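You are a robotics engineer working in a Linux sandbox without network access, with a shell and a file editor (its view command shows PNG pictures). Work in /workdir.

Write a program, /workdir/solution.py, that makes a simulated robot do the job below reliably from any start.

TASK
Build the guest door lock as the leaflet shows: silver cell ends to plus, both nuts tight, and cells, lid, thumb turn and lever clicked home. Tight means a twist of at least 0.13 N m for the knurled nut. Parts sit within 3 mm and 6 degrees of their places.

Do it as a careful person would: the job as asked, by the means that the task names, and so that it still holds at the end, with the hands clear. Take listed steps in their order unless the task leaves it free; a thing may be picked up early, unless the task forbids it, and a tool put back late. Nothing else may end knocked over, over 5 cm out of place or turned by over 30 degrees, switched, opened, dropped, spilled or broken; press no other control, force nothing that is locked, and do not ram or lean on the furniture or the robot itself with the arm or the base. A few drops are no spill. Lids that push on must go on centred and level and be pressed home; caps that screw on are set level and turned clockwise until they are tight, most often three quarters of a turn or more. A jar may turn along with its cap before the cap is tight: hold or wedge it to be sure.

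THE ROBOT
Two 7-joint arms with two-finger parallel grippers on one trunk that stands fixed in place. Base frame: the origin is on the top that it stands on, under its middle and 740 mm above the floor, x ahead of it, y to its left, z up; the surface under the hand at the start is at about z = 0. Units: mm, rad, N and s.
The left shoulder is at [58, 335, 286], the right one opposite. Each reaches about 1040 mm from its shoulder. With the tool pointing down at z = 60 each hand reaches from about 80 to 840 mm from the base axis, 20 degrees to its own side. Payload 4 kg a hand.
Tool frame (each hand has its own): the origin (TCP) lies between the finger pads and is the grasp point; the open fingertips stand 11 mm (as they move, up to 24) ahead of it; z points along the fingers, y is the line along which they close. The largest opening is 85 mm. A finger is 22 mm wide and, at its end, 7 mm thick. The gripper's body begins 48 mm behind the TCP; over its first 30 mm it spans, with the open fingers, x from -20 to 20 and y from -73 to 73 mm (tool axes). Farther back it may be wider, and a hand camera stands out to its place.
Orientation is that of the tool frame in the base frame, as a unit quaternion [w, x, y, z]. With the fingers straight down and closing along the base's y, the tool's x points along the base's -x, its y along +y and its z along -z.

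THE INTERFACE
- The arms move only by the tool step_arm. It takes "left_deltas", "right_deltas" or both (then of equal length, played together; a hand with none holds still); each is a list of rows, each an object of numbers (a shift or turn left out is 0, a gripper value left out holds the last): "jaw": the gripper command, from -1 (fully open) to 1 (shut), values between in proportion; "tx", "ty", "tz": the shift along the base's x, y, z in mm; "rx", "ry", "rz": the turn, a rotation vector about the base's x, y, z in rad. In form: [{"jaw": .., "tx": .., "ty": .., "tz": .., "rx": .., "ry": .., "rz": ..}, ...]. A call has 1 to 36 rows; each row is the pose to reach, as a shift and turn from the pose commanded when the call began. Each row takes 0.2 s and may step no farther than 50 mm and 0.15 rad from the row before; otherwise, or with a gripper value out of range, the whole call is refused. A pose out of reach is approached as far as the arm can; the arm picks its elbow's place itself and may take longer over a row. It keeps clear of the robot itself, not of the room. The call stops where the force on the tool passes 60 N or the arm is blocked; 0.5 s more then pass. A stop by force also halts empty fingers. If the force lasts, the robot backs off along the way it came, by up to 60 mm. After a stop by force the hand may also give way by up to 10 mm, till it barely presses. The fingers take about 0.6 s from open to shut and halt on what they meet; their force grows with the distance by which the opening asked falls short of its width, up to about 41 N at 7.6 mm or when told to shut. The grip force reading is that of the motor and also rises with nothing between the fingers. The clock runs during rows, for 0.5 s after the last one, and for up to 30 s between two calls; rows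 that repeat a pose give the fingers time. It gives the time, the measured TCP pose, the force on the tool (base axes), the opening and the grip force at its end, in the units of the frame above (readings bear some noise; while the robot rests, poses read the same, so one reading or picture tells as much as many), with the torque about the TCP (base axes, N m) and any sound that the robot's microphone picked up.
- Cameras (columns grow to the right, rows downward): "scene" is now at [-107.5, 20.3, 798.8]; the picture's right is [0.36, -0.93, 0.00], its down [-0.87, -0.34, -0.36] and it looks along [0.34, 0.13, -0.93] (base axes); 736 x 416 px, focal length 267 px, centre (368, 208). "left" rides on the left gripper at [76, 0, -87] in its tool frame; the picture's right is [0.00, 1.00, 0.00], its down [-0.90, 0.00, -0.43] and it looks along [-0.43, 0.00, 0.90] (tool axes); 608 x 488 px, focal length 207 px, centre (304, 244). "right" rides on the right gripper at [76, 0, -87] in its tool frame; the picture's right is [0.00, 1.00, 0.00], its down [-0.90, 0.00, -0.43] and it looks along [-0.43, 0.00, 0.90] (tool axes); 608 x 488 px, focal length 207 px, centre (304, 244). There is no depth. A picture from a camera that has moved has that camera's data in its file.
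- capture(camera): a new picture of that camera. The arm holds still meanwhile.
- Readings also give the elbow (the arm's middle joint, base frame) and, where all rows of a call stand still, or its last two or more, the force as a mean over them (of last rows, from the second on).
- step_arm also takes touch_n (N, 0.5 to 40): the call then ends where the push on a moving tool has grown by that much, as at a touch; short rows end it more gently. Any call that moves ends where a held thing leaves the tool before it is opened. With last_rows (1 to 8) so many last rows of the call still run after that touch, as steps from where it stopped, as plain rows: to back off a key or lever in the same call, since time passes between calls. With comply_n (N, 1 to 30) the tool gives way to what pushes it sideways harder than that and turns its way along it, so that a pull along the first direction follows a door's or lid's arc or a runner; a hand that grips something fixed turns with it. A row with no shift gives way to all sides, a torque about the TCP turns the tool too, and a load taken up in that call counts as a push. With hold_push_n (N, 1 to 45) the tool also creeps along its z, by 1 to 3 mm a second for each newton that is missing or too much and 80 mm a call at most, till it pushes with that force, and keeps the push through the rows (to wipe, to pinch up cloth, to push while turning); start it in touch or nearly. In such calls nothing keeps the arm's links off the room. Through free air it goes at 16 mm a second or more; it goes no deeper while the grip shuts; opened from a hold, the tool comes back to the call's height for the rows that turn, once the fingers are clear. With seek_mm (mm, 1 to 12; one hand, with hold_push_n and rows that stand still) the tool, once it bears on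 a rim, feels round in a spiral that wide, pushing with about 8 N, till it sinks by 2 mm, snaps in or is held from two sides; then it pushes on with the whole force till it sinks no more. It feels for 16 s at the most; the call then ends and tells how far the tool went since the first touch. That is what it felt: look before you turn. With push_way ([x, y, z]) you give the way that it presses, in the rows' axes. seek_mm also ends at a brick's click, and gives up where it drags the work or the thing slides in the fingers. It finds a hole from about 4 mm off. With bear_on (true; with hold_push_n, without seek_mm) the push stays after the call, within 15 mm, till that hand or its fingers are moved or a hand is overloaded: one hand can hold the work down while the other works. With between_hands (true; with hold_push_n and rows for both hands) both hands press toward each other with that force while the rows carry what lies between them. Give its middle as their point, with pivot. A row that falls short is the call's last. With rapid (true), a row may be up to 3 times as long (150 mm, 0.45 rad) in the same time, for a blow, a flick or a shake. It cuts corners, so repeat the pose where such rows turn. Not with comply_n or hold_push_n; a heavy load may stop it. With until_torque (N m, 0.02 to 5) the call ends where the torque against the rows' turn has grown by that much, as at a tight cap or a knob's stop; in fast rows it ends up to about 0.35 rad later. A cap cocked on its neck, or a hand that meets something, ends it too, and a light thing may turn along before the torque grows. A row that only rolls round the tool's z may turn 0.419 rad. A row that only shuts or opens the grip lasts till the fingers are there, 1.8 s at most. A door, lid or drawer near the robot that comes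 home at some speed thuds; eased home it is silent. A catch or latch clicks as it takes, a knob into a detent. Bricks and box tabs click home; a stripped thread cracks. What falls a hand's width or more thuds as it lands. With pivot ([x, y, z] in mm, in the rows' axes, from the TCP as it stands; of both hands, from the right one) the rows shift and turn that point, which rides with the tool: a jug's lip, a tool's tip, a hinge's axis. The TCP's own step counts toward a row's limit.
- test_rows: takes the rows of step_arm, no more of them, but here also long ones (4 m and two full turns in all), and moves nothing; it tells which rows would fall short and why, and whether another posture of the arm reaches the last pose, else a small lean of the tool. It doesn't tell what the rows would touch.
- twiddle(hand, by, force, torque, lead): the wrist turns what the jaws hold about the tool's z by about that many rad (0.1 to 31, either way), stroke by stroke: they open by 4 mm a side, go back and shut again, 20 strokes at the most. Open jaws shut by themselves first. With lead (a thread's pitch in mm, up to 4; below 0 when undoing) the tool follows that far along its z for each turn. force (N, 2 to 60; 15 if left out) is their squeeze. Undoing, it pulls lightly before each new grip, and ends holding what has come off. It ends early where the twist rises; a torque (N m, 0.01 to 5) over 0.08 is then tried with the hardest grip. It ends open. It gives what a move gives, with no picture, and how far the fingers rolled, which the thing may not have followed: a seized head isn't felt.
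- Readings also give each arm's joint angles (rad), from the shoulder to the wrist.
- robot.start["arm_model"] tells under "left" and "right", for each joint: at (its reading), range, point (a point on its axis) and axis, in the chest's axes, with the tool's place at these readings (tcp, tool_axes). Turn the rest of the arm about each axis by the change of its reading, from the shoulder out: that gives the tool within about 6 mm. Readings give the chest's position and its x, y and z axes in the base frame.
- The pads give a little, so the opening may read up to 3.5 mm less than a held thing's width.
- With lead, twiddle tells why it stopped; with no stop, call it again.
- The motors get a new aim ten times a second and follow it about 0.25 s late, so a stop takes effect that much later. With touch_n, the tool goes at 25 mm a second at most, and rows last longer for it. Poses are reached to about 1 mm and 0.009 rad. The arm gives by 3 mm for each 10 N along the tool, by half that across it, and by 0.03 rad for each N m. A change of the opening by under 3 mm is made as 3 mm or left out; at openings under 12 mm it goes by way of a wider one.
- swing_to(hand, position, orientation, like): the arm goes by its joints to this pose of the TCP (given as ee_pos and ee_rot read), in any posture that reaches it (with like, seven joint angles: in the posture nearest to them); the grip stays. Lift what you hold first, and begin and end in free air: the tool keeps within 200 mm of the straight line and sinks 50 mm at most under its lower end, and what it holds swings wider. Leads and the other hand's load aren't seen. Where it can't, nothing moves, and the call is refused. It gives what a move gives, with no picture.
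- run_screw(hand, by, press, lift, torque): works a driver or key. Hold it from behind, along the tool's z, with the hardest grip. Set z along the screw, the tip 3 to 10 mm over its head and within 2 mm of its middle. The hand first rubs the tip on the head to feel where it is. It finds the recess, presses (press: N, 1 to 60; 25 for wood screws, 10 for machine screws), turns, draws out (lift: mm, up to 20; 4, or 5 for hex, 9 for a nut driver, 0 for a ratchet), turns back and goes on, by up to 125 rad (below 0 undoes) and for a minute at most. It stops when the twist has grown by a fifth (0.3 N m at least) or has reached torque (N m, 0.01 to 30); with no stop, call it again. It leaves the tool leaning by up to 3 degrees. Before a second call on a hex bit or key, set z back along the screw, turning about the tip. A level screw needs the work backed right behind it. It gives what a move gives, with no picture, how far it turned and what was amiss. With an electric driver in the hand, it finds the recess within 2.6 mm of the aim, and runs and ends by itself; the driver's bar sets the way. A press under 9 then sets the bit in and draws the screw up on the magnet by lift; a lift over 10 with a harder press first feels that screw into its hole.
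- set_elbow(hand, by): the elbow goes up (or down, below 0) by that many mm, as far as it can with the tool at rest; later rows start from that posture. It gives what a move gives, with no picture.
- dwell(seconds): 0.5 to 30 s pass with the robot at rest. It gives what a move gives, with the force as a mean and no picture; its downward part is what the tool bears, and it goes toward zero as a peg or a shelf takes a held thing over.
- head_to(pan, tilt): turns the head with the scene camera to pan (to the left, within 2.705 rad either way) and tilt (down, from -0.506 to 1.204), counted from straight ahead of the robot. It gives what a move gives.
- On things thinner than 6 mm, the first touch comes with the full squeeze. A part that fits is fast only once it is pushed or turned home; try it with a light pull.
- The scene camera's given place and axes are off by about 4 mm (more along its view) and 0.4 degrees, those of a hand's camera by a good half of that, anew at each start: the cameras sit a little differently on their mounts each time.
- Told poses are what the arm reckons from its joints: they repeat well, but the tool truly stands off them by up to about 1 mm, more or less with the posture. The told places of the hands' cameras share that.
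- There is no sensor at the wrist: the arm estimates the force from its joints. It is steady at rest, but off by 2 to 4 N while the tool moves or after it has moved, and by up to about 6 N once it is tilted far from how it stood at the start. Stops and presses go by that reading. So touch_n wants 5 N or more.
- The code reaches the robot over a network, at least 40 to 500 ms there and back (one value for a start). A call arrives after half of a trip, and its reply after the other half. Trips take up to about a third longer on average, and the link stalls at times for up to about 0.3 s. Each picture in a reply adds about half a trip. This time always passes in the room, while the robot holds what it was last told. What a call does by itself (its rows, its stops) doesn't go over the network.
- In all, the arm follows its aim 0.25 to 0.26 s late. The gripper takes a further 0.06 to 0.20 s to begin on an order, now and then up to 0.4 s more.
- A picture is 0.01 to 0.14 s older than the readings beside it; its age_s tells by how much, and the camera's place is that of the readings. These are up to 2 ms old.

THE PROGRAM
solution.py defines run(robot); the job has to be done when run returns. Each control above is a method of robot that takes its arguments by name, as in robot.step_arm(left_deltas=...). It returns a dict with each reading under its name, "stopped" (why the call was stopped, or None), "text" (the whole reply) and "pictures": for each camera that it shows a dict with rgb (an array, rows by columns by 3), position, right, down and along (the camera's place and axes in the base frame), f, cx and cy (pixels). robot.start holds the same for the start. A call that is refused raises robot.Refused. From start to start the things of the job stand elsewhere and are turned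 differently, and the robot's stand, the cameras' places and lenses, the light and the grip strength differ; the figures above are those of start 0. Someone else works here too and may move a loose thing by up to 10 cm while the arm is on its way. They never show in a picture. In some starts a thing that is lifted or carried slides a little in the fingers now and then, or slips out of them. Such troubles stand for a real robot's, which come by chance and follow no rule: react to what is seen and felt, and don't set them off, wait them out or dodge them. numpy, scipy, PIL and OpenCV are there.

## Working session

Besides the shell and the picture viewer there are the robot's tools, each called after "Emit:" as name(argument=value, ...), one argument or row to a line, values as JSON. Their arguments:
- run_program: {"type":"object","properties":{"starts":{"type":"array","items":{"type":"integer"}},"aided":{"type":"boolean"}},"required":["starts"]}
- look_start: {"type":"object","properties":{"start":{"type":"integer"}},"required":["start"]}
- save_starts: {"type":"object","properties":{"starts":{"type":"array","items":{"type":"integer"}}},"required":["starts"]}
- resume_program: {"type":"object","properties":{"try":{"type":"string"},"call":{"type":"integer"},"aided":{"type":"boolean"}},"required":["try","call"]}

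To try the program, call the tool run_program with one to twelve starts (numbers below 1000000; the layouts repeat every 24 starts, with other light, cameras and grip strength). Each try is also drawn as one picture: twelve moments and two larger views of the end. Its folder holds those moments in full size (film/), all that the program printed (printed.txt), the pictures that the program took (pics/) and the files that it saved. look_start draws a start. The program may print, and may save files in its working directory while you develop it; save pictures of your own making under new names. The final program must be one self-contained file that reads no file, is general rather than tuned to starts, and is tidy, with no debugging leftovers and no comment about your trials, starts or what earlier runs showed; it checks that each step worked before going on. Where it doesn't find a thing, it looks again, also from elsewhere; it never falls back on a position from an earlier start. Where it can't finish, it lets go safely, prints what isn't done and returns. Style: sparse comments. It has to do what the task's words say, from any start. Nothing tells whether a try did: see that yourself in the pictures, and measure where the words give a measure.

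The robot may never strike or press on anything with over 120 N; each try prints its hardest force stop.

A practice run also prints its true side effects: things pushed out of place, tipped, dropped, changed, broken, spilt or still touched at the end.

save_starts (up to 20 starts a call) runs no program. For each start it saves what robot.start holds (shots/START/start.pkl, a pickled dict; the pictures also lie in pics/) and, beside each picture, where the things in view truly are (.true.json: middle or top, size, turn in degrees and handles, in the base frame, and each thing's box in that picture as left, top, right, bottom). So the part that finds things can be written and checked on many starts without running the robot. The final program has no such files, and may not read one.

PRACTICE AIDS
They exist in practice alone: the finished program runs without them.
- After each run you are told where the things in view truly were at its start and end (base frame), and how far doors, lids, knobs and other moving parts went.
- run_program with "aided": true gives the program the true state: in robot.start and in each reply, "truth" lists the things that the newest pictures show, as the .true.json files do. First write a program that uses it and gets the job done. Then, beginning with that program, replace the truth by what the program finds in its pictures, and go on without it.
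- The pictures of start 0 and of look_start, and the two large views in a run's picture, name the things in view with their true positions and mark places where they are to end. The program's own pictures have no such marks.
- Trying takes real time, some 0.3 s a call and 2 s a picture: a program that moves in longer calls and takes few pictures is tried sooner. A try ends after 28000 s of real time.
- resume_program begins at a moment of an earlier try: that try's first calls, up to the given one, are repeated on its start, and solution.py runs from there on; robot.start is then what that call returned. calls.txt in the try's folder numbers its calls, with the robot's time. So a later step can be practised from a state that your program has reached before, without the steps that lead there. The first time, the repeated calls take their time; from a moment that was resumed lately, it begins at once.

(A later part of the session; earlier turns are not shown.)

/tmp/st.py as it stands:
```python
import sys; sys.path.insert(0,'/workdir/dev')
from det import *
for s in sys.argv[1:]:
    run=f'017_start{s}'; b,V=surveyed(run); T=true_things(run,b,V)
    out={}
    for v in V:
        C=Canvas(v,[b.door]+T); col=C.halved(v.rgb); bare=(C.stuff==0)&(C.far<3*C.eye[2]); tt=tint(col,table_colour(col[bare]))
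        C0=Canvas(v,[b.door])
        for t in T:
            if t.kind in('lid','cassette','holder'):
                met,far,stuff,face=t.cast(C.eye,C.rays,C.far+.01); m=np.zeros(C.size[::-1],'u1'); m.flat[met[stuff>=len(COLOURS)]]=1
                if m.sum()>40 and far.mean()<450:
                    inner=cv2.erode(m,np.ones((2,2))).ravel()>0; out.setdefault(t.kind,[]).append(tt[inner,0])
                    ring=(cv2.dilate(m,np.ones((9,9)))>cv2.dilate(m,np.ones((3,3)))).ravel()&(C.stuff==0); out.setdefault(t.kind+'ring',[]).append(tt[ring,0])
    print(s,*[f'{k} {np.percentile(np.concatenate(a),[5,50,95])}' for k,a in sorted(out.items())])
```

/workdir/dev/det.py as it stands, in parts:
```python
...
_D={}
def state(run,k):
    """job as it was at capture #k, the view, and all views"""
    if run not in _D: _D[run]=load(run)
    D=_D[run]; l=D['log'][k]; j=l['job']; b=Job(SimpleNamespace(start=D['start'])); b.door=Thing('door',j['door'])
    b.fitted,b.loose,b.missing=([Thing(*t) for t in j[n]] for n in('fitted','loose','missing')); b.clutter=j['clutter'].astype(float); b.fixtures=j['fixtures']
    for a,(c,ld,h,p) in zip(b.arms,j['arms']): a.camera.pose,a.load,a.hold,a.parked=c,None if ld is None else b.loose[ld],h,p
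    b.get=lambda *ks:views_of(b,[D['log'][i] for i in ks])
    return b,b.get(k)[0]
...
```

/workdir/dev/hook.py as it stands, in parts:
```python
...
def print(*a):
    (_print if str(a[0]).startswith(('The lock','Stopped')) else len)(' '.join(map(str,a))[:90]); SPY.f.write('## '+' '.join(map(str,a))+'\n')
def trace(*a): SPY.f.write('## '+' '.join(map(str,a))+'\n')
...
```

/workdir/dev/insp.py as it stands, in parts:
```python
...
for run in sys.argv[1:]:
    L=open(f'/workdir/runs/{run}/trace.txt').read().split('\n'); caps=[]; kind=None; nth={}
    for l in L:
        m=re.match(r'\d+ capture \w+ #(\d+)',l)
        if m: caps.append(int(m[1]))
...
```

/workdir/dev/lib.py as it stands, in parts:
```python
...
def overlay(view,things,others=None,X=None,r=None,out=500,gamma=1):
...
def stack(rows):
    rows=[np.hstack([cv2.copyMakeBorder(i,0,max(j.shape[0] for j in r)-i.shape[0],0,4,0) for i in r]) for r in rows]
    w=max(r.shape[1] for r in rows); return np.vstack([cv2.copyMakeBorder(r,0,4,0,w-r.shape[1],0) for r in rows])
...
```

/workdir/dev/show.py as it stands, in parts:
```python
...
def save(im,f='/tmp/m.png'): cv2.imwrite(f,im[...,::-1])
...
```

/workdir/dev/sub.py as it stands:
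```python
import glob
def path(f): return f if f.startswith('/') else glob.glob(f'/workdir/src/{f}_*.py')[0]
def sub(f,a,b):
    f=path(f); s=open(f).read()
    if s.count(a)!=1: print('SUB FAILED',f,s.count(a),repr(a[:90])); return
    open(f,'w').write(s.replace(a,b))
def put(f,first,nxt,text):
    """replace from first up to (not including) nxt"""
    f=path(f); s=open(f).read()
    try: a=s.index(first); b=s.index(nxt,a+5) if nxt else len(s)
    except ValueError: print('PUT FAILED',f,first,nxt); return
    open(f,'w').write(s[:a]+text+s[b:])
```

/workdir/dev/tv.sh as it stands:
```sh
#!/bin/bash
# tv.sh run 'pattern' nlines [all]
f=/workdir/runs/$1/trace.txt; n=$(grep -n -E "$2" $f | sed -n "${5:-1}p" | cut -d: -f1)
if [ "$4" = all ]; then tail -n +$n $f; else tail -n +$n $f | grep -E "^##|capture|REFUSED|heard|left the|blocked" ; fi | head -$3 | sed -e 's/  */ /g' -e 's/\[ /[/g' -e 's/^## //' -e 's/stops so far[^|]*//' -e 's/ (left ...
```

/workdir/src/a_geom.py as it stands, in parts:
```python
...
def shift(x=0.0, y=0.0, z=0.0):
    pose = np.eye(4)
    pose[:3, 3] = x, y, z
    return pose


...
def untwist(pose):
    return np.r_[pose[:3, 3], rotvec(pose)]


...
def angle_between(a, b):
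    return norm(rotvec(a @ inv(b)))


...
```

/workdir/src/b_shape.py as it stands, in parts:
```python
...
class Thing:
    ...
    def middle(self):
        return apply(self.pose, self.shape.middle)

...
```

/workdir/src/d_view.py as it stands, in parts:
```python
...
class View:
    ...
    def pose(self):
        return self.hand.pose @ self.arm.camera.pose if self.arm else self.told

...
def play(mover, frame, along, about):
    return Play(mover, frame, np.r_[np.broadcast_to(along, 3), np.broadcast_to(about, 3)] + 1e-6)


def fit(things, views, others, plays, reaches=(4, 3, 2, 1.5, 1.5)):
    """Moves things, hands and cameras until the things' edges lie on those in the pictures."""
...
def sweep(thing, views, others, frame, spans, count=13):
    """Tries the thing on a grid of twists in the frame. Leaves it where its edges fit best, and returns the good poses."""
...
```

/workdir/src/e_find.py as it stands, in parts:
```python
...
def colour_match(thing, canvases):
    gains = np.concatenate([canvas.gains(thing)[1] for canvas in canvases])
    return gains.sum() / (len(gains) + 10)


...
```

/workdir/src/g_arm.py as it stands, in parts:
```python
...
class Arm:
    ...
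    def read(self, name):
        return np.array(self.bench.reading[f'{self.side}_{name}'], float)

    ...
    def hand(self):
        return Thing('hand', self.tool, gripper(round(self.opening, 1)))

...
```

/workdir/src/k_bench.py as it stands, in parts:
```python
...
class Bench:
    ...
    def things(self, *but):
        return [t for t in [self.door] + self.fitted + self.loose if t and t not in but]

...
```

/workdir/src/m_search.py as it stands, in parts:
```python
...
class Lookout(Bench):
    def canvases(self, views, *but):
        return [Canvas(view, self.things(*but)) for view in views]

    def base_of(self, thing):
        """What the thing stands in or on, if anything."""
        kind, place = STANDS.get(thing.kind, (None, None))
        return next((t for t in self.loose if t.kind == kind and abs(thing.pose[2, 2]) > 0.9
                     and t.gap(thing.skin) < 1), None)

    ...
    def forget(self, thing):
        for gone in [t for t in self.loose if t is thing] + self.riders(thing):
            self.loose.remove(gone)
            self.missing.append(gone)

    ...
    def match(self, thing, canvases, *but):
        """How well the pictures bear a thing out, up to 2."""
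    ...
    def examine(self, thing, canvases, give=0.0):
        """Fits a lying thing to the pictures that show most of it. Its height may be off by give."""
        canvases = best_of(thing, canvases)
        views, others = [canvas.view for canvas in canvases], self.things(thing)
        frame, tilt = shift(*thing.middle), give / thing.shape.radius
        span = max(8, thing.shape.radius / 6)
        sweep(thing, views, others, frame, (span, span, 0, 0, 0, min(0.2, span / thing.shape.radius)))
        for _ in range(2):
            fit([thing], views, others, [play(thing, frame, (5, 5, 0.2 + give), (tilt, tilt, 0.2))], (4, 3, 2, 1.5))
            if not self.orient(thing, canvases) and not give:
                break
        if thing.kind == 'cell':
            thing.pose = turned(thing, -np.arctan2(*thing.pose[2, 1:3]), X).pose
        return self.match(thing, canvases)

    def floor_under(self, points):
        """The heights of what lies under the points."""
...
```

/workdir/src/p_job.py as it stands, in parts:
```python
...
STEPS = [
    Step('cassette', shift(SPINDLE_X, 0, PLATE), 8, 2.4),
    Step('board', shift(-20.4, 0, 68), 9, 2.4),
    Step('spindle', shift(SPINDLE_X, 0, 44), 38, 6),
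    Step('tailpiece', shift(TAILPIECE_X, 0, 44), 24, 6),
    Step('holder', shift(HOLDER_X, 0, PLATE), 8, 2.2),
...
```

View /tmp/m.png

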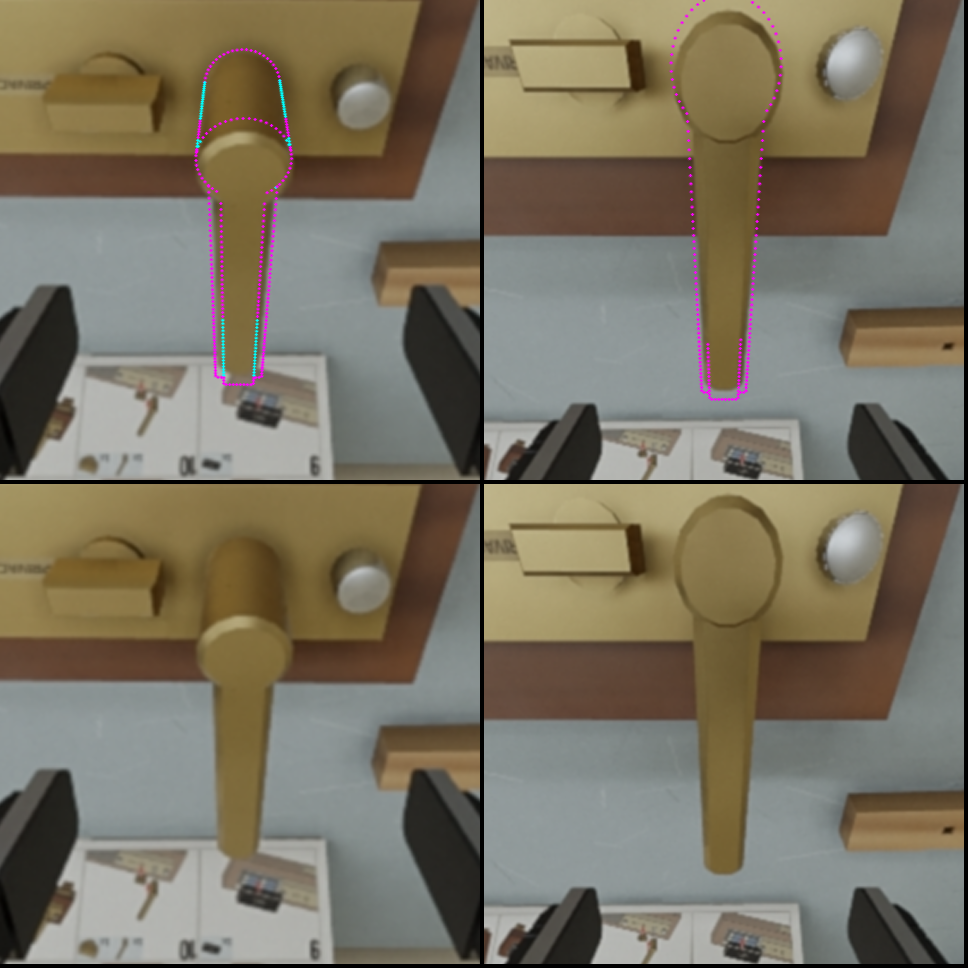

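```bash
cd /workdir; dev/tv.sh 024_start16 'plan cassette' 40 | cut -c1-200 | head -42; echo; awk '/plan lever/{f=1} f' runs/024_start16/trace.txt | grep -E '^##|capture' | cut -c1-170 | head -64
```

```text
plan cassette direct left 1.7 lean 0.00 0.00 54 [319.12 450.41 27.71] [295.21 50.89 92.57] 
 left #17
confirm cassette 1.49 [0.82 0.68 0.01] [0.22 -0.55 -0.09 -0. ] [1.49] 
at [0.09 0.02 -0.38 -0. -0. -0. ]
width 0.0 40
cassette: the fingers missed it
look near [319.47 450.89 6.66]
 left #18
 left #19
found cassette [233.02 500.23 6.99] up [0. -0. 1.] [0.82 0.7 0.01] 
 left #20
 left #21
closer cassette [232.81 500.22 6.88] up [0. -0. 1.] [0.81 0.56 0.02] 
plan cassette direct left 3.5 lean 0.00 0.00 54 [236.11 502.48 27.83] [295.21 46.89 92.57] 
 left #22
confirm cassette 1.32 [0.68 0.66 0.02] [0.18 -0.47 -0.09 -0.01] [1.32] 
at [-0.79 -0.11 0.44 -0. -0. -0.01]
 left #23
in hand [-0.66 0.03 0.24 -0. -0.02 -0.08] [0.6, 0.67] 
heights [-0.12 -0.62] [0.37 1.67] [-0.8 -1.3 0.2]
 left #24
 left #25
seated [-0.12 0.37 2.73 1.81 0.78 0. ] support 0.62 
cassette: it does not sit right
look near [294.85 50.77 74.34]
 left #26
 left #27
found cassette [295.72 51.03 72.67] up [-0.01 -0.08 1. ] [0.38 0.56 0.13] 
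 left #28
 left #29
closer cassette [295.71 51.3 72.4 ] up [0. -0.03 1. ] [0.41 0.56 0.15] 
plan cassette direct left -1.4 lean 0.03 0.00 54 [295.55 52.03 95.65] [295.21 50.89 94.87] 
 left #30
confirm cassette 0.91 [0.4 0.67 0.17] [-0.56 0.18 0.15 -0.21] [0.66] 
at [0.2 -0.1 -0.08 -0. 0. 0. ]
 left #31
in hand [-0.54 0. 0.5 -0.29 -0.05 0.38] [0.59, 0.62] 
heights [0.44 -1.36] [-0.28 -0.09] [0.4 2.2 -2.1]
 left #32
 left #33

## plan lever detour right 38.3 lean 0.03 0.00 19.5 [414.08 -60.11  31.44] [161.58 -51.66  33.18] 
485 capture right #81
##   confirm lever 1.69 [0.95 0.77 0.03] [-0.13  0.11 -0.15 -0.  ] [1.65] 
##   at [ 0.19  0.46 -0.3   0.   -0.   -0.  ]
## plan lever detour right 18.9 lean 0.52 0.79 39.6 [115.28 -34.96  28.77] [473.23  63.63  26.77] 
498 capture right #82
##   confirm lever 1.44 [0.83 0.66 0.05] [-0.01  0.42  1.13  0.  ] [1.45] 
##   at [ 0.28 -0.29  0.37  0.    0.   -0.  ]
## look near [521.11  39.25   9.8 ]
514 capture right #83
518 capture right #84
##   found lever [525.86  41.93  11.28] up [ 1.   -0.03  0.  ] [0.94 0.7  0.01] 
522 capture right #85
527 capture right #86
##   closer lever [526.13  41.97  11.4 ] up [ 1.   -0.03  0.  ] [0.95 0.67 0.01] 
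## plan lever handover left 7.7 lean 0.03 0.26 26.5 [562.65  20.14  27.97] [318.68  50.88 142.22] 
532 capture left #87
##   confirm lever 1.34 [0.73 0.64 0.03] [ 0.28  8.26 -0.22  0.  ] [1.35] 
## plan lever detour left 17.2 lean 0.79 0.52 39.6 [499.9   75.3   27.03] [562.72 240.29  28.23] 
537 capture left #88
##   confirm lever 0.7 [0.56 0.38 0.23] [-0.44 -7.43  6.9  -0.  ] [1.36] 
## plan lever handover left 7.7 lean 0.03 0.26 26.5 [563.37  20.37  27.77] [318.68  50.88 142.22] 
542 capture left #89
##   confirm lever 1.35 [0.76 0.62 0.03] [ 0.18  7.3   0.47 -0.  ] [1.34] 
## plan lever detour left 17.2 lean 0.79 0.52 39.6 [499.94  75.51  26.76] [562.72 240.29  28.23] 
547 capture left #90
##   confirm lever 0.7 [0.55 0.39 0.24] [-0.36 -7.72  6.68  0.  ] [1.38] 
## plan lever handover left 7.7 lean 0.03 0.26 26.5 [562.92  20.49  27.75] [318.68  50.88 142.22] 
552 capture left #91
##   confirm lever 1.35 [0.77 0.63 0.06] [ 0.21  7.35  0.35 -0.  ] [1.35] 
## plan lever detour left 17.2 lean 0.79 0.52 39.6 [499.37  75.58  26.76] [562.72 240.29  28.23] 
557 capture left #92
##   confirm lever 1.4 [0.91 0.55 0.05] [-0.4  -6.94 -0.17  0.  ] [1.37] 
## plan lever handover left 7.7 lean 0.03 0.26 26.5 [563.24  20.1   27.55] [318.68  50.88 142.22] 
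562 capture left #93
##   confirm lever 1.34 [0.76 0.63 0.05] [ 0.14  6.62  0.18 -0.  ] [1.33] 
## plan lever handover left 8.2 lean 0.03 0.26 26.5 [564.42  17.1   27.62] [318.68  50.88 142.22] 
566 capture left #94
##   confirm lever 1.36 [0.78 0.61 0.03] [ 0.05  0.35  0.11 -0.  ] [1.34] 
##   at [-0.   -0.11  0.66  0.   -0.    0.  ]
573 capture left #95
##   in hand [-1.05  0.04 -0.22  0.16  0.1   0.09] [0.46, 0.55] 
576 capture right #96
##   seen by taker 0.6562653992121069 [ 0.02 -5.04 -6.11 -0.01 -0.01 -0.  ] 
586 capture right #97
##   in hand [ 0.04  0.18 -1.51 -0.12  0.22  0.36] [0.5, 0.67] 
##   heights [-2.42 -3.72] [2.06 0.8 ] [ 2.2  0.1 -3.5]
595 capture right #98
597 capture right #99
##   seated [-0.21  2.38  0.07 -0.49  0.97 -0.5 ] support 0.30 
##   click 30 1.5 ['heard: snap']
## The lock is built.
```

```bash
cd /workdir; awk '/plan lever/{f=1} f' runs/024_start17/trace.txt | grep -E '^##|capture' | cut -c1-170 | head -12; echo; grep -B14 -A3 'arm falls short' runs/024_start14/trace.txt | cut -c1-170; for s in 20 22; do grep -B12 'fingers missed' runs/024_start$s/trace.txt | cut -c1-170; done
```

```text
## plan lever handover right 10.7 lean 0.55 0.00 26.5 [  73.26 -519.13   27.91] [322.88 -48.52 142.13] 
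420 capture right #67
##   confirm lever 1.27 [0.74 0.54 0.01] [ 0.04  6.42  0.85 -0.  ] [1.46] 
## plan lever handover right 10.4 lean 0.55 0.00 26.5 [  66.64 -520.94   27.78] [322.88 -48.52 142.13] 
424 capture right #68
##   confirm lever 1.25 [0.74 0.51 0.01] [-0.04  0.27  0.17 -0.  ] [1.49] 
## plan lever handover right 10.5 lean 0.55 0.00 26.5 [  72.62 -519.09   29.04] [322.88 -48.52 142.13] 
428 capture right #69
##   confirm lever 1.22 [0.73 0.5  0.01] [-0.02  7.16  0.33 -0.  ] [1.49] 
##   at [-0.21 -0.42  0.35  0.   -0.   -0.  ]
435 capture right #70
##   in hand [-0.64  0.01  0.27  0.01  0.23 -0.42] [0.5, 0.56] 

457 t1572.3 step_ r {'touch_n': 9} p[76.0, -525.7, 30.0] F[0.0, -1.0, 1.7] w48.4 g0.1 ey-556.1 
##   at [-1.06 -0.    0.5  -0.    0.    0.  ]
458 t1574.0 step_ r  p[76.0, -526.1, 30.3] F[0.1, -1.0, 1.7] w34.1 g34.7 ey-556.1 
459 t1577.8 step_ r  p[241.5, -433.5, 131.8] F[2.0, -1.6, 0.3] w34.1 g35.2 ey-408.0 
460 t1583.9 swing r  p[241.7, -433.1, 131.3] F[0.5, -1.1, 0.7] w34.1 g34.8 ey-407.9 
461 t1587.4 step_ r  p[248.9, -243.1, 145.8] F[1.2, -1.6, 0.9] w34.1 g34.6 ey-334.0 
462 capture right #77
##   in hand [  0.34   0.     4.5    0.31 -23.02  -0.37] [0.39, 0.57] 
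463 t1593.0 step_ r  p[240.5, -243.3, 150.8] F[-0.6, -0.4, -0.8] w34.1 g34.7 ey-449.0 
464 capture right #78
##   in hand [-0.12 -0.01  0.01  0.17 -0.01 -0.32] [0.35, 0.36] 
465 t1595.0 step_ r  p[240.6, -243.3, 150.8] F[-0.6, -0.4, -0.9] w34.1 g34.8 ey-449.0 right hand out of reach, approached as far as the arm can: row 1 (row 1: joint 4 at 
466 t1596.1 step_ r  p[240.5, -242.1, 148.5] F[-0.5, -0.8, -0.9] w34.1 g35.1 ey-439.0 right hand out of reach, approached as far as the arm can: row 2 (row 2: joint 4 at 
467 t1597.2 step_ r  p[241.5, -242.1, 146.1] F[-0.2, 0.4, -1.4] w34.1 g34.7 ey-424.9 right hand out of reach, approached as far as the arm can: row 2 (row 2: joint 4 at i
## thumb turn: the arm falls short
468 t1600.3 step_ r {'touch_n': 20} p[241.3, -242.2, 205.7] F[0.9, 0.0, -1.1] w34.1 g34.2 ey-497.9 
469 t1604.3 step_ r  p[292.0, -222.6, 160.7] F[0.4, 0.2, 2.0] w34.1 g34.4 ey-533.0 
470 t1609.5 swing r  p[292.0, -222.7, 160.2] F[0.7, -2.7, 0.1] w34.1 g34.9 ey-517.2 
## plan cell direct right 2.8 lean 0.00 0.00 28 [ 523.43 -195.1    28.38] [ 283.84 -415.66  105.16] 
205 t471.6 step_ r  p[305.1, -415.4, 210.3] F[-0.7, 1.3, 2.0] w0.0 g21.7 ey-336.1 
206 t475.8 swing r  p[523.5, -194.7, 209.9] F[-1.4, 0.5, -0.9] w0.0 g21.6 ey-284.9 
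207 t477.5 step_ r  p[523.6, -195.9, 91.4] F[-1.4, 0.4, 0.5] w85.3 g0.1 ey-264.9 
208 capture right #41
##   confirm cell 1.6 [0.91 0.71 0.01] [ 0.76 -0.21 -0.05  0.01] [1.6] 
209 t480.2 step_ r  p[523.7, -194.3, 91.0] F[-1.4, 0.3, 0.5] w28.0 g0.1 ey-266.0 
210 t483.6 step_ r {'touch_n': 9} p[524.3, -194.5, 28.0] F[-0.9, -0.4, 1.5] w28.0 g0.1 ey-257.9 
##   at [ 0.19  0.26  0.33  0.   -0.   -0.  ]
211 t485.3 step_ r  p[524.5, -193.9, 28.3] F[-1.2, 0.1, 1.9] w0.0 g20.9 ey-256.9 
##   width 0.0 14
212 t487.1 step_ r  p[524.5, -193.9, 28.3] F[-1.2, 0.2, 1.8] w28.0 g0.3 ey-256.9 
## cell: the fingers missed it
## plan cell detour right 10.8 lean 0.00 0.00 65.5 [300.59 -29.11  22.56] [387.88  75.68  23.61] 
266 t724.2 step_ r  p[305.1, -369.0, 210.2] F[-0.8, -3.3, -2.1] w0.0 g23.7 ey-334.1 
267 t728.0 swing r  p[300.2, -29.2, 209.8] F[-0.9, -3.3, -0.2] w0.0 g24.7 ey-239.1 
268 t729.9 step_ r  p[300.8, -28.8, 91.4] F[0.0, -1.4, 1.2] w85.1 g0.0 ey-177.1 
269 capture right #50
##   confirm cell 1.18 [0.72 0.49 0.03] [ 0.14 -0.35 -0.01 -0.03] [1.16] 
270 t733.2 step_ r  p[300.9, -28.9, 91.5] F[-2.1, -1.0, -0.5] w65.2 g0.0 ey-176.0 
271 t736.9 step_ r {'touch_n': 9} p[300.2, -28.9, 22.4] F[1.1, -2.4, 2.4] w65.2 g0.1 ey-130.0 
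##   at [ 0.03  0.23  0.16  0.    0.   -0.  ]
272 t739.0 step_ r  p[300.1, -28.0, 24.0] F[-4.4, -0.2, 3.7] w0.0 g24.6 ey-132.0 
##   width 0.0 51.5
273 t741.2 step_ r  p[300.4, -28.1, 24.1] F[-2.3, -0.4, 0.6] w65.9 g0.1 ey-130.9 
## cell: the fingers missed it
```

```bash
cd /workdir/dev; export OMP_NUM_THREADS=1; ./p <<'EOF'
from det import *
R=[]
for run,k in (('024_start16',87),('024_start18',66),('024_start17',67)):
    b,v=state(run,k)
    part=[t for t in b.loose if t.kind=='lever'][0]; first=part.pose; c=part.middle; b.forget(part); C=b.canvases([v])
    row=[overlay(v,[part],b.things(),c,95,400)]
    fit([part],[v],b.things(),[play(part,shift(*c),(5,5,.2),(0,0,.2))],(4,3,2,1.5)); print(run,'plain',b.match(part,C),part.dbg,untwist(inv(first)@part.pose))
    row+=[overlay(v,[part],b.things(),c,95,400)]
    part.pose=first; print(b.examine(part,C),part.dbg,untwist(inv(first)@part.pose))
    row+=[overlay(v,[part],b.things(),c,95,400)]
    R.append(row)
save(stack(R))
EOF
```

```text
024_start16 plain 1.5630469988827753 (np.float32(0.9255731), np.float64(0.6613821029459286), np.float32(0.023908215)) [ 0.01  0.91 -0.3  -0.    0.   -0.  ]
1.3419178852876992 (np.float32(0.7312423), np.float64(0.635828794731793), np.float32(0.025153209)) [ 0.28  8.26 -0.22 -0.    0.    0.  ]
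024_start18 plain 1.525010639699019 (np.float32(0.90736437), np.float64(0.6349100488143337), np.float32(0.017263778)) [-0.04  2.66 -0.98  0.   -0.   -0.  ]
1.303904661143093 (np.float32(0.7782903), np.float64(0.5636767308953091), np.float32(0.03806234)) [ 0.23  9.54 -0.92 -0.    0.   -0.  ]
024_start17 plain 1.479122614404155 (np.float32(0.9208121), np.float64(0.5667484951298367), np.float32(0.008437951)) [-0.03 -1.6   0.3  -0.    0.   -0.  ]
1.2725745040052432 (np.float32(0.74359214), np.float64(0.5377199185141224), np.float32(0.008737558)) [ 0.04  6.42  0.85 -0.01  0.   -0.  ]
```

View /tmp/m.png

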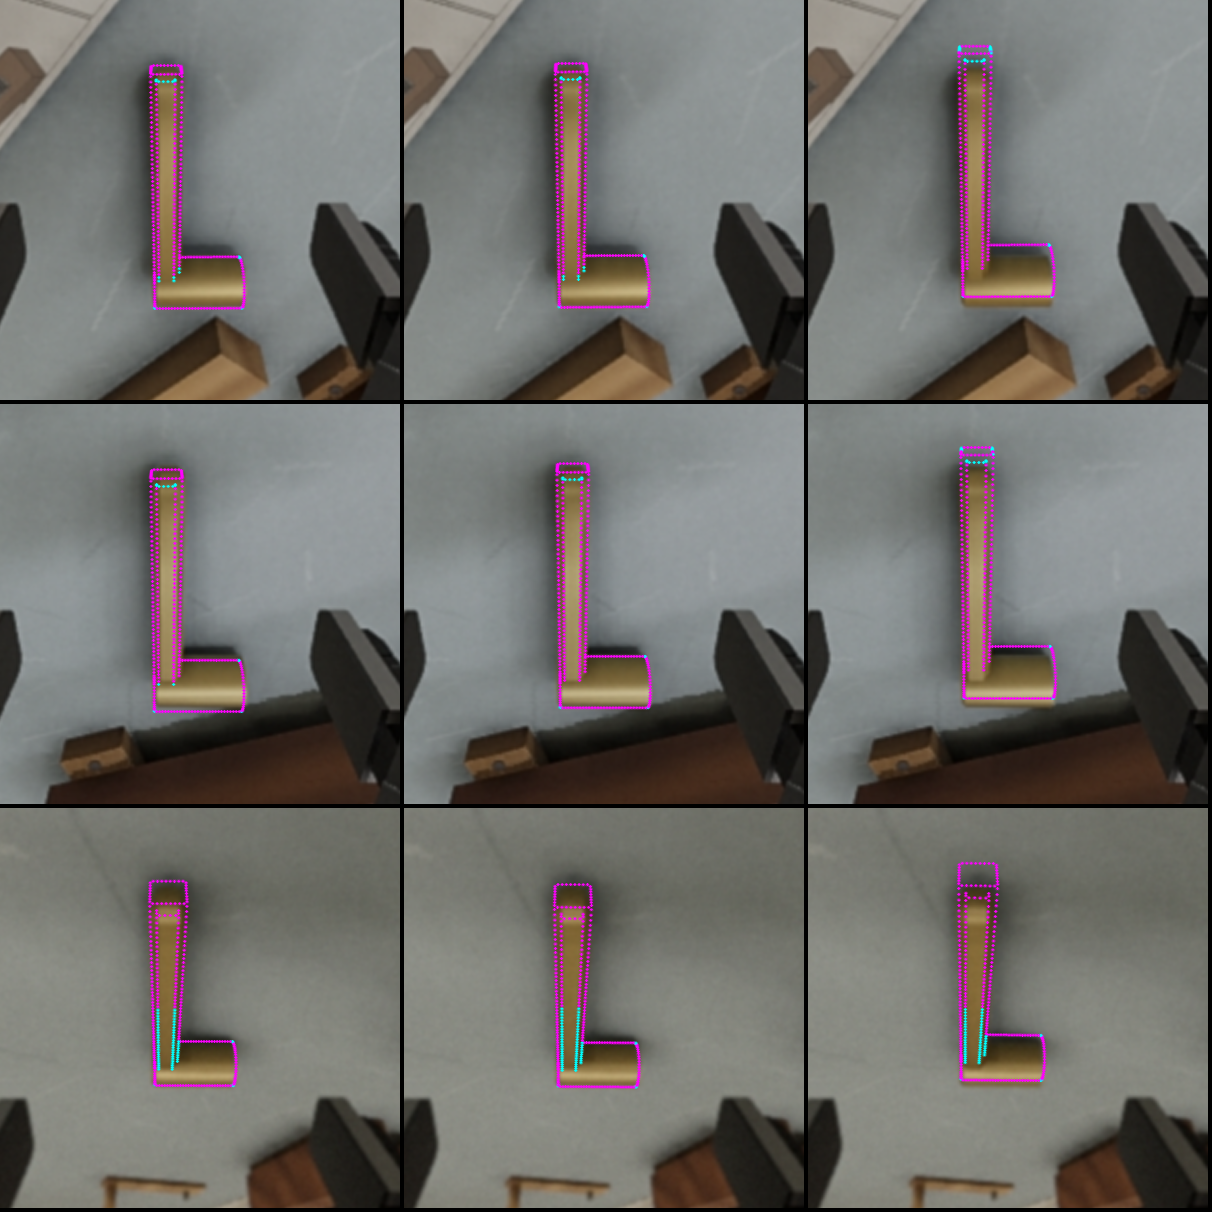

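```bash
cd /workdir/dev; ls; cat st.py | head -30; du -sh /workdir/runs; df -h /workdir | tail -1
```

```text
aid.py
ba.py
base.py
build.sh
d1.py
d2.py
d3.py
det.py
e1.py
e2.py
e3.py
e4.py
flip.py
grid.py
hook.py
insp.py
lay.py
leaf.py
lib.py
mem.py
mknet.py
net.pkl
offline.py
p
plans.py
px.py
show.py
st.py
state.py
sub.py
t1.py
t2.py
t3.py
t4.py
t_survey.py
t_up.py
tr.py
tv.sh
us.sh
import sys,re,glob,numpy as np,collections
np.set_printoptions(precision=1,suppress=True,linewidth=200)
D=collections.defaultdict(list)
num=lambda s:[float(x) for x in re.findall(r'-?\d+\.?\d*(?:e-?\d+)?',s)]
for f in sorted(sum([glob.glob(f'/workdir/runs/{a}_start*/trace.txt') for a in sys.argv[1].split(',')],[])):
    s=f.split('start')[1].split('/')[0]; k=None
    for l in open(f):
        if not l.startswith('##'): continue
        l=l[2:].strip()
        if l.startswith('plan'): k=l.split()[1]
        for key in ('confirm','in hand','heights','seated','click','nut ','cell ','at '):
            if l.startswith(key): D[key,k].append((s,l[len(key):]))
for (key,k),L in sorted(D.items(),key=lambda x:x[0][0]):
    if key.strip() not in sys.argv[2].split(','): continue
    if key=='heights': print(key,k,' '.join('%s'%np.array(num(l.split(']')[0])) for s,l in L)); continue
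    if key=='click': print(key,k,collections.Counter(l.split()[0]+l.split('[')[1] for s,l in L),np.percentile([num(l)[1] for s,l in L],[0,25,50,75,100])); continue
    if key=='nut ': print(key,[l for s,l in L]); continue
    A=[num(l.split('TRUE')[0])[:8 if key=='in hand' else 4 if key=='confirm' else 7]+(num(l.split('TRUE')[1])[:3] if 'TRUE' in l else [0,0,0]) for s,l in L]; A=np.array(A)
    np.set_printoptions(precision=2 if key=='confirm' else 1)
    print(key,k,len(A),'med',np.median(A,0),'mad',1.5*np.median(abs(A-np.median(A,0)),0), 'minq %.2f'%A[:,{'in hand':6,'confirm':0,'seated':6}.get(key,0)].min())
12G	/workdir/runs
/dev/vda        252G   14G   68G  17% /
```

```bash
cd /workdir/dev; export OMP_NUM_THREADS=1; cat > conf.py <<'EOF'
from det import *
from det import _D
import re,sys,glob,lib
out=[]
lib.trace=lambda *a:out.append(a)
for run in sys.argv[2:]:
    L=open(f'/workdir/runs/{run}/trace.txt').read().split('\n'); caps=[]; kind=None
    for l in L:
        m=re.match(r'\d+ capture \w+ #(\d+)',l)
        if m: caps.append(int(m[1]))
        if l.startswith('##   confirm'):
            b,v=state(run,caps[-1]); step=STEPS[len(b.fitted)]
            part=min([t for t in b.loose if t.kind==step.kind],key=lambda t:norm(t.middle[:2]-v.hand.pose[:2,3]))
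            base=b.base_of(part) or part; first=base.pose; c=base.middle; b.forget(base); C=b.canvases([v])
            m=b.examine(base,C,2.0*(b.floor_under(base.skin).max()>1))
            print(run[-3:],caps[-1],base.kind.replace(' ','_'),'%.2f %.1f %.2f'%(m,norm(base.middle-c),angle_between(first,base.pose)))
    _D.clear()
EOF
both(){ (python3 conf.py x 024_start{13,14,15,16,17,18} 023_start{216,217,218,219,220,221}  > /tmp/i1.txt & python3 conf.py x 024_start{19,20,21,22,23} 023_start{222,223,224,225,226,227} > /tmp/i2.txt; wait); cat /tmp/i1.txt /tmp/i2.txt > $1; }
time both /tmp/c_old.txt
python3 - <<'EOF'
from sub import *
sub('m','''        sweep(thing, views, others, frame, (span, span, 0, 0, 0, min(0.2, span / thing.shape.radius)))
''','''        poses = sweep(thing, views, others, frame, (span, span, 0, 0, 0, min(0.2, span / thing.shape.radius)))[:3]
        merits = [colour_match(Thing(thing.kind, pose), canvases) - 0.05 * rank for rank, pose in enumerate(poses)]
        thing.pose = poses[np.argmax(merits)]
''')
EOF
both /tmp/c_new.txt; wc -l /tmp/c_new.txt; paste /tmp/c_old.txt /tmp/c_new.txt | awk '{d=$4-$10; if (d>0.03||d<-0.03||$11>3||$12>0.15) print}'
```

```text
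414 /tmp/c_new.txt
t14 22 cassette 1.55 10.9 0.01	t14 22 cassette 1.55 10.9 0.01
t16 30 cassette 0.91 0.8 0.22	t16 30 cassette 0.91 0.8 0.22
t16 87 lever 1.34 8.3 0.00	t16 87 lever 1.56 1.0 0.00
t16 88 lever 0.70 11.0 0.02	t16 88 lever 1.36 7.8 0.01
t16 89 lever 1.35 7.7 0.02	t16 89 lever 1.56 0.5 0.01
t16 90 lever 0.70 10.8 0.01	t16 90 lever 1.40 8.0 0.01
t16 91 lever 1.35 7.6 0.01	t16 91 lever 1.60 0.6 0.01
t16 92 lever 1.40 7.2 0.01	t16 92 lever 1.40 7.2 0.01
t16 93 lever 1.34 6.9 0.01	t16 93 lever 1.59 0.4 0.01
t16 94 lever 1.36 0.4 0.00	t16 94 lever 1.56 6.7 0.00
t17 67 lever 1.27 6.7 0.01	t17 67 lever 1.48 1.5 0.00
t17 68 lever 1.25 0.3 0.00	t17 68 lever 1.53 8.4 0.01
t17 69 lever 1.22 7.3 0.01	t17 69 lever 1.49 0.4 0.00
t18 66 lever 1.30 9.6 0.00	t18 66 lever 1.55 3.3 0.00
216 60 nut 0.19 6.2 0.00	216 60 nut 0.45 0.1 0.00
216 65 nut -0.35 11.2 0.21	216 65 nut -0.35 11.2 0.21
216 70 nut -0.40 11.7 0.21	216 70 nut -0.40 11.7 0.21
216 75 nut -0.46 10.4 0.17	216 75 nut -0.46 10.4 0.17
216 80 nut -0.47 10.9 0.19	216 80 nut -0.47 10.9 0.19
216 85 nut -0.49 11.2 0.20	216 85 nut -0.49 11.2 0.20
216 90 nut -0.34 12.1 0.21	216 90 nut -0.34 12.1 0.21
216 95 nut -0.46 11.4 0.21	216 95 nut -0.46 11.4 0.21
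216 100 nut -0.36 11.5 0.21	216 100 nut -0.36 11.5 0.21
216 105 nut -0.39 10.8 0.20	216 105 nut -0.39 10.8 0.20
216 110 nut -0.33 10.5 0.20	216 110 nut -0.33 10.5 0.20
216 115 nut -0.38 11.9 0.22	216 115 nut -0.38 11.9 0.22
216 120 nut -0.34 11.4 0.21	216 120 nut -0.34 11.4 0.21
218 41 cell 1.05 4.5 0.01	218 41 cell 1.47 0.6 0.01
219 54 cover -0.99 16.5 0.06	219 54 cover -0.34 16.2 0.06
219 55 cover 1.68 14.3 0.01	219 55 cover 1.68 14.3 0.01
219 73 lever 1.08 9.5 0.15	219 73 lever 1.08 9.5 0.15
220 50 cell 1.37 3.8 0.03	220 50 cell 1.37 3.8 0.03
221 55 cell 1.28 4.0 0.04	221 55 cell 1.28 4.0 0.04
t21 45 cell 1.23 4.8 0.06	t21 45 cell 1.23 4.8 0.06
t21 46 cell 1.40 5.1 0.03	t21 46 cell 1.40 5.1 0.03
t21 47 cell 1.46 5.1 0.03	t21 47 cell 1.46 5.1 0.03
t21 52 cell 1.01 4.3 0.01	t21 52 cell 1.16 2.9 0.10
t21 63 nut 0.82 1.1 0.16	t21 63 nut 0.82 1.1 0.16
t22 33 holder 1.25 3.8 0.00	t22 33 holder 1.25 3.8 0.00
t22 71 lever 1.02 11.7 0.00	t22 71 lever 1.38 2.5 0.00
t23 45 cell 0.99 6.7 0.10	t23 45 cell 1.46 6.2 0.07
t23 68 lever 1.30 5.6 0.00	t23 68 lever 1.72 1.0 0.00
t23 69 lever 1.31 0.1 0.00	t23 69 lever 1.67 5.1 0.00
225 55 cell 1.20 4.4 0.00	225 55 cell 1.50 0.5 0.01
225 60 cell 1.08 4.1 0.00	225 60 cell 1.44 0.3 0.00
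real	1m20.842s
user	2m22.979s
sys	0m2.874s
```

```bash
cd /workdir/dev; export OMP_NUM_THREADS=1; ./p <<'EOF'
from det import *
R=[];row=[]
for run,k in (('024_start21',45),('024_start21',46),('024_start21',47),('024_start21',52),('024_start23',45),('023_start220',50),('023_start221',55),('024_start22',50)):
    b,v=state(run,k)
    part=min([t for t in b.loose if t.kind=='cell'],key=lambda t:norm(t.middle[:2]-v.hand.pose[:2,3])); first=part.pose; c=part.middle; b.forget(part); C=b.canvases([v])
    row+=[overlay(v,[part],b.things(),c,55,300)]
    print(run,k,b.examine(part,C,2.0*(b.floor_under(part.skin).max()>1)),untwist(inv(first)@part.pose))
    row+=[overlay(v,[part],b.things(),c,55,300)]
    if len(row)==4: R.append(row); row=[]
save(stack(R))
EOF
```

```text
024_start21 45 1.2345244126400472 [-0.96 -0.64 -4.57  0.   -0.06  0.01]
024_start21 46 1.4016226175718787 [ 2.71  3.89 -1.57 -0.    0.02 -0.01]
024_start21 47 1.4572308416954922 [-0.99 -5.   -0.04  0.   -0.    0.03]
024_start21 52 1.1598658776473303 [-1.41  2.5   0.    0.   -0.   -0.1 ]
024_start23 45 1.4644133412909426 [ 0.33 -0.36 -6.12 -0.    0.04  0.06]
023_start220 50 1.371466481413202 [-1.25  0.33 -3.53  0.   -0.03  0.01]
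023_start221 55 1.2791443486226974 [-1.44  0.2  -3.61  0.   -0.04  0.01]
024_start22 50 1.175640788154004 [ 0.14 -0.35 -0.01 -0.   -0.   -0.03]
```

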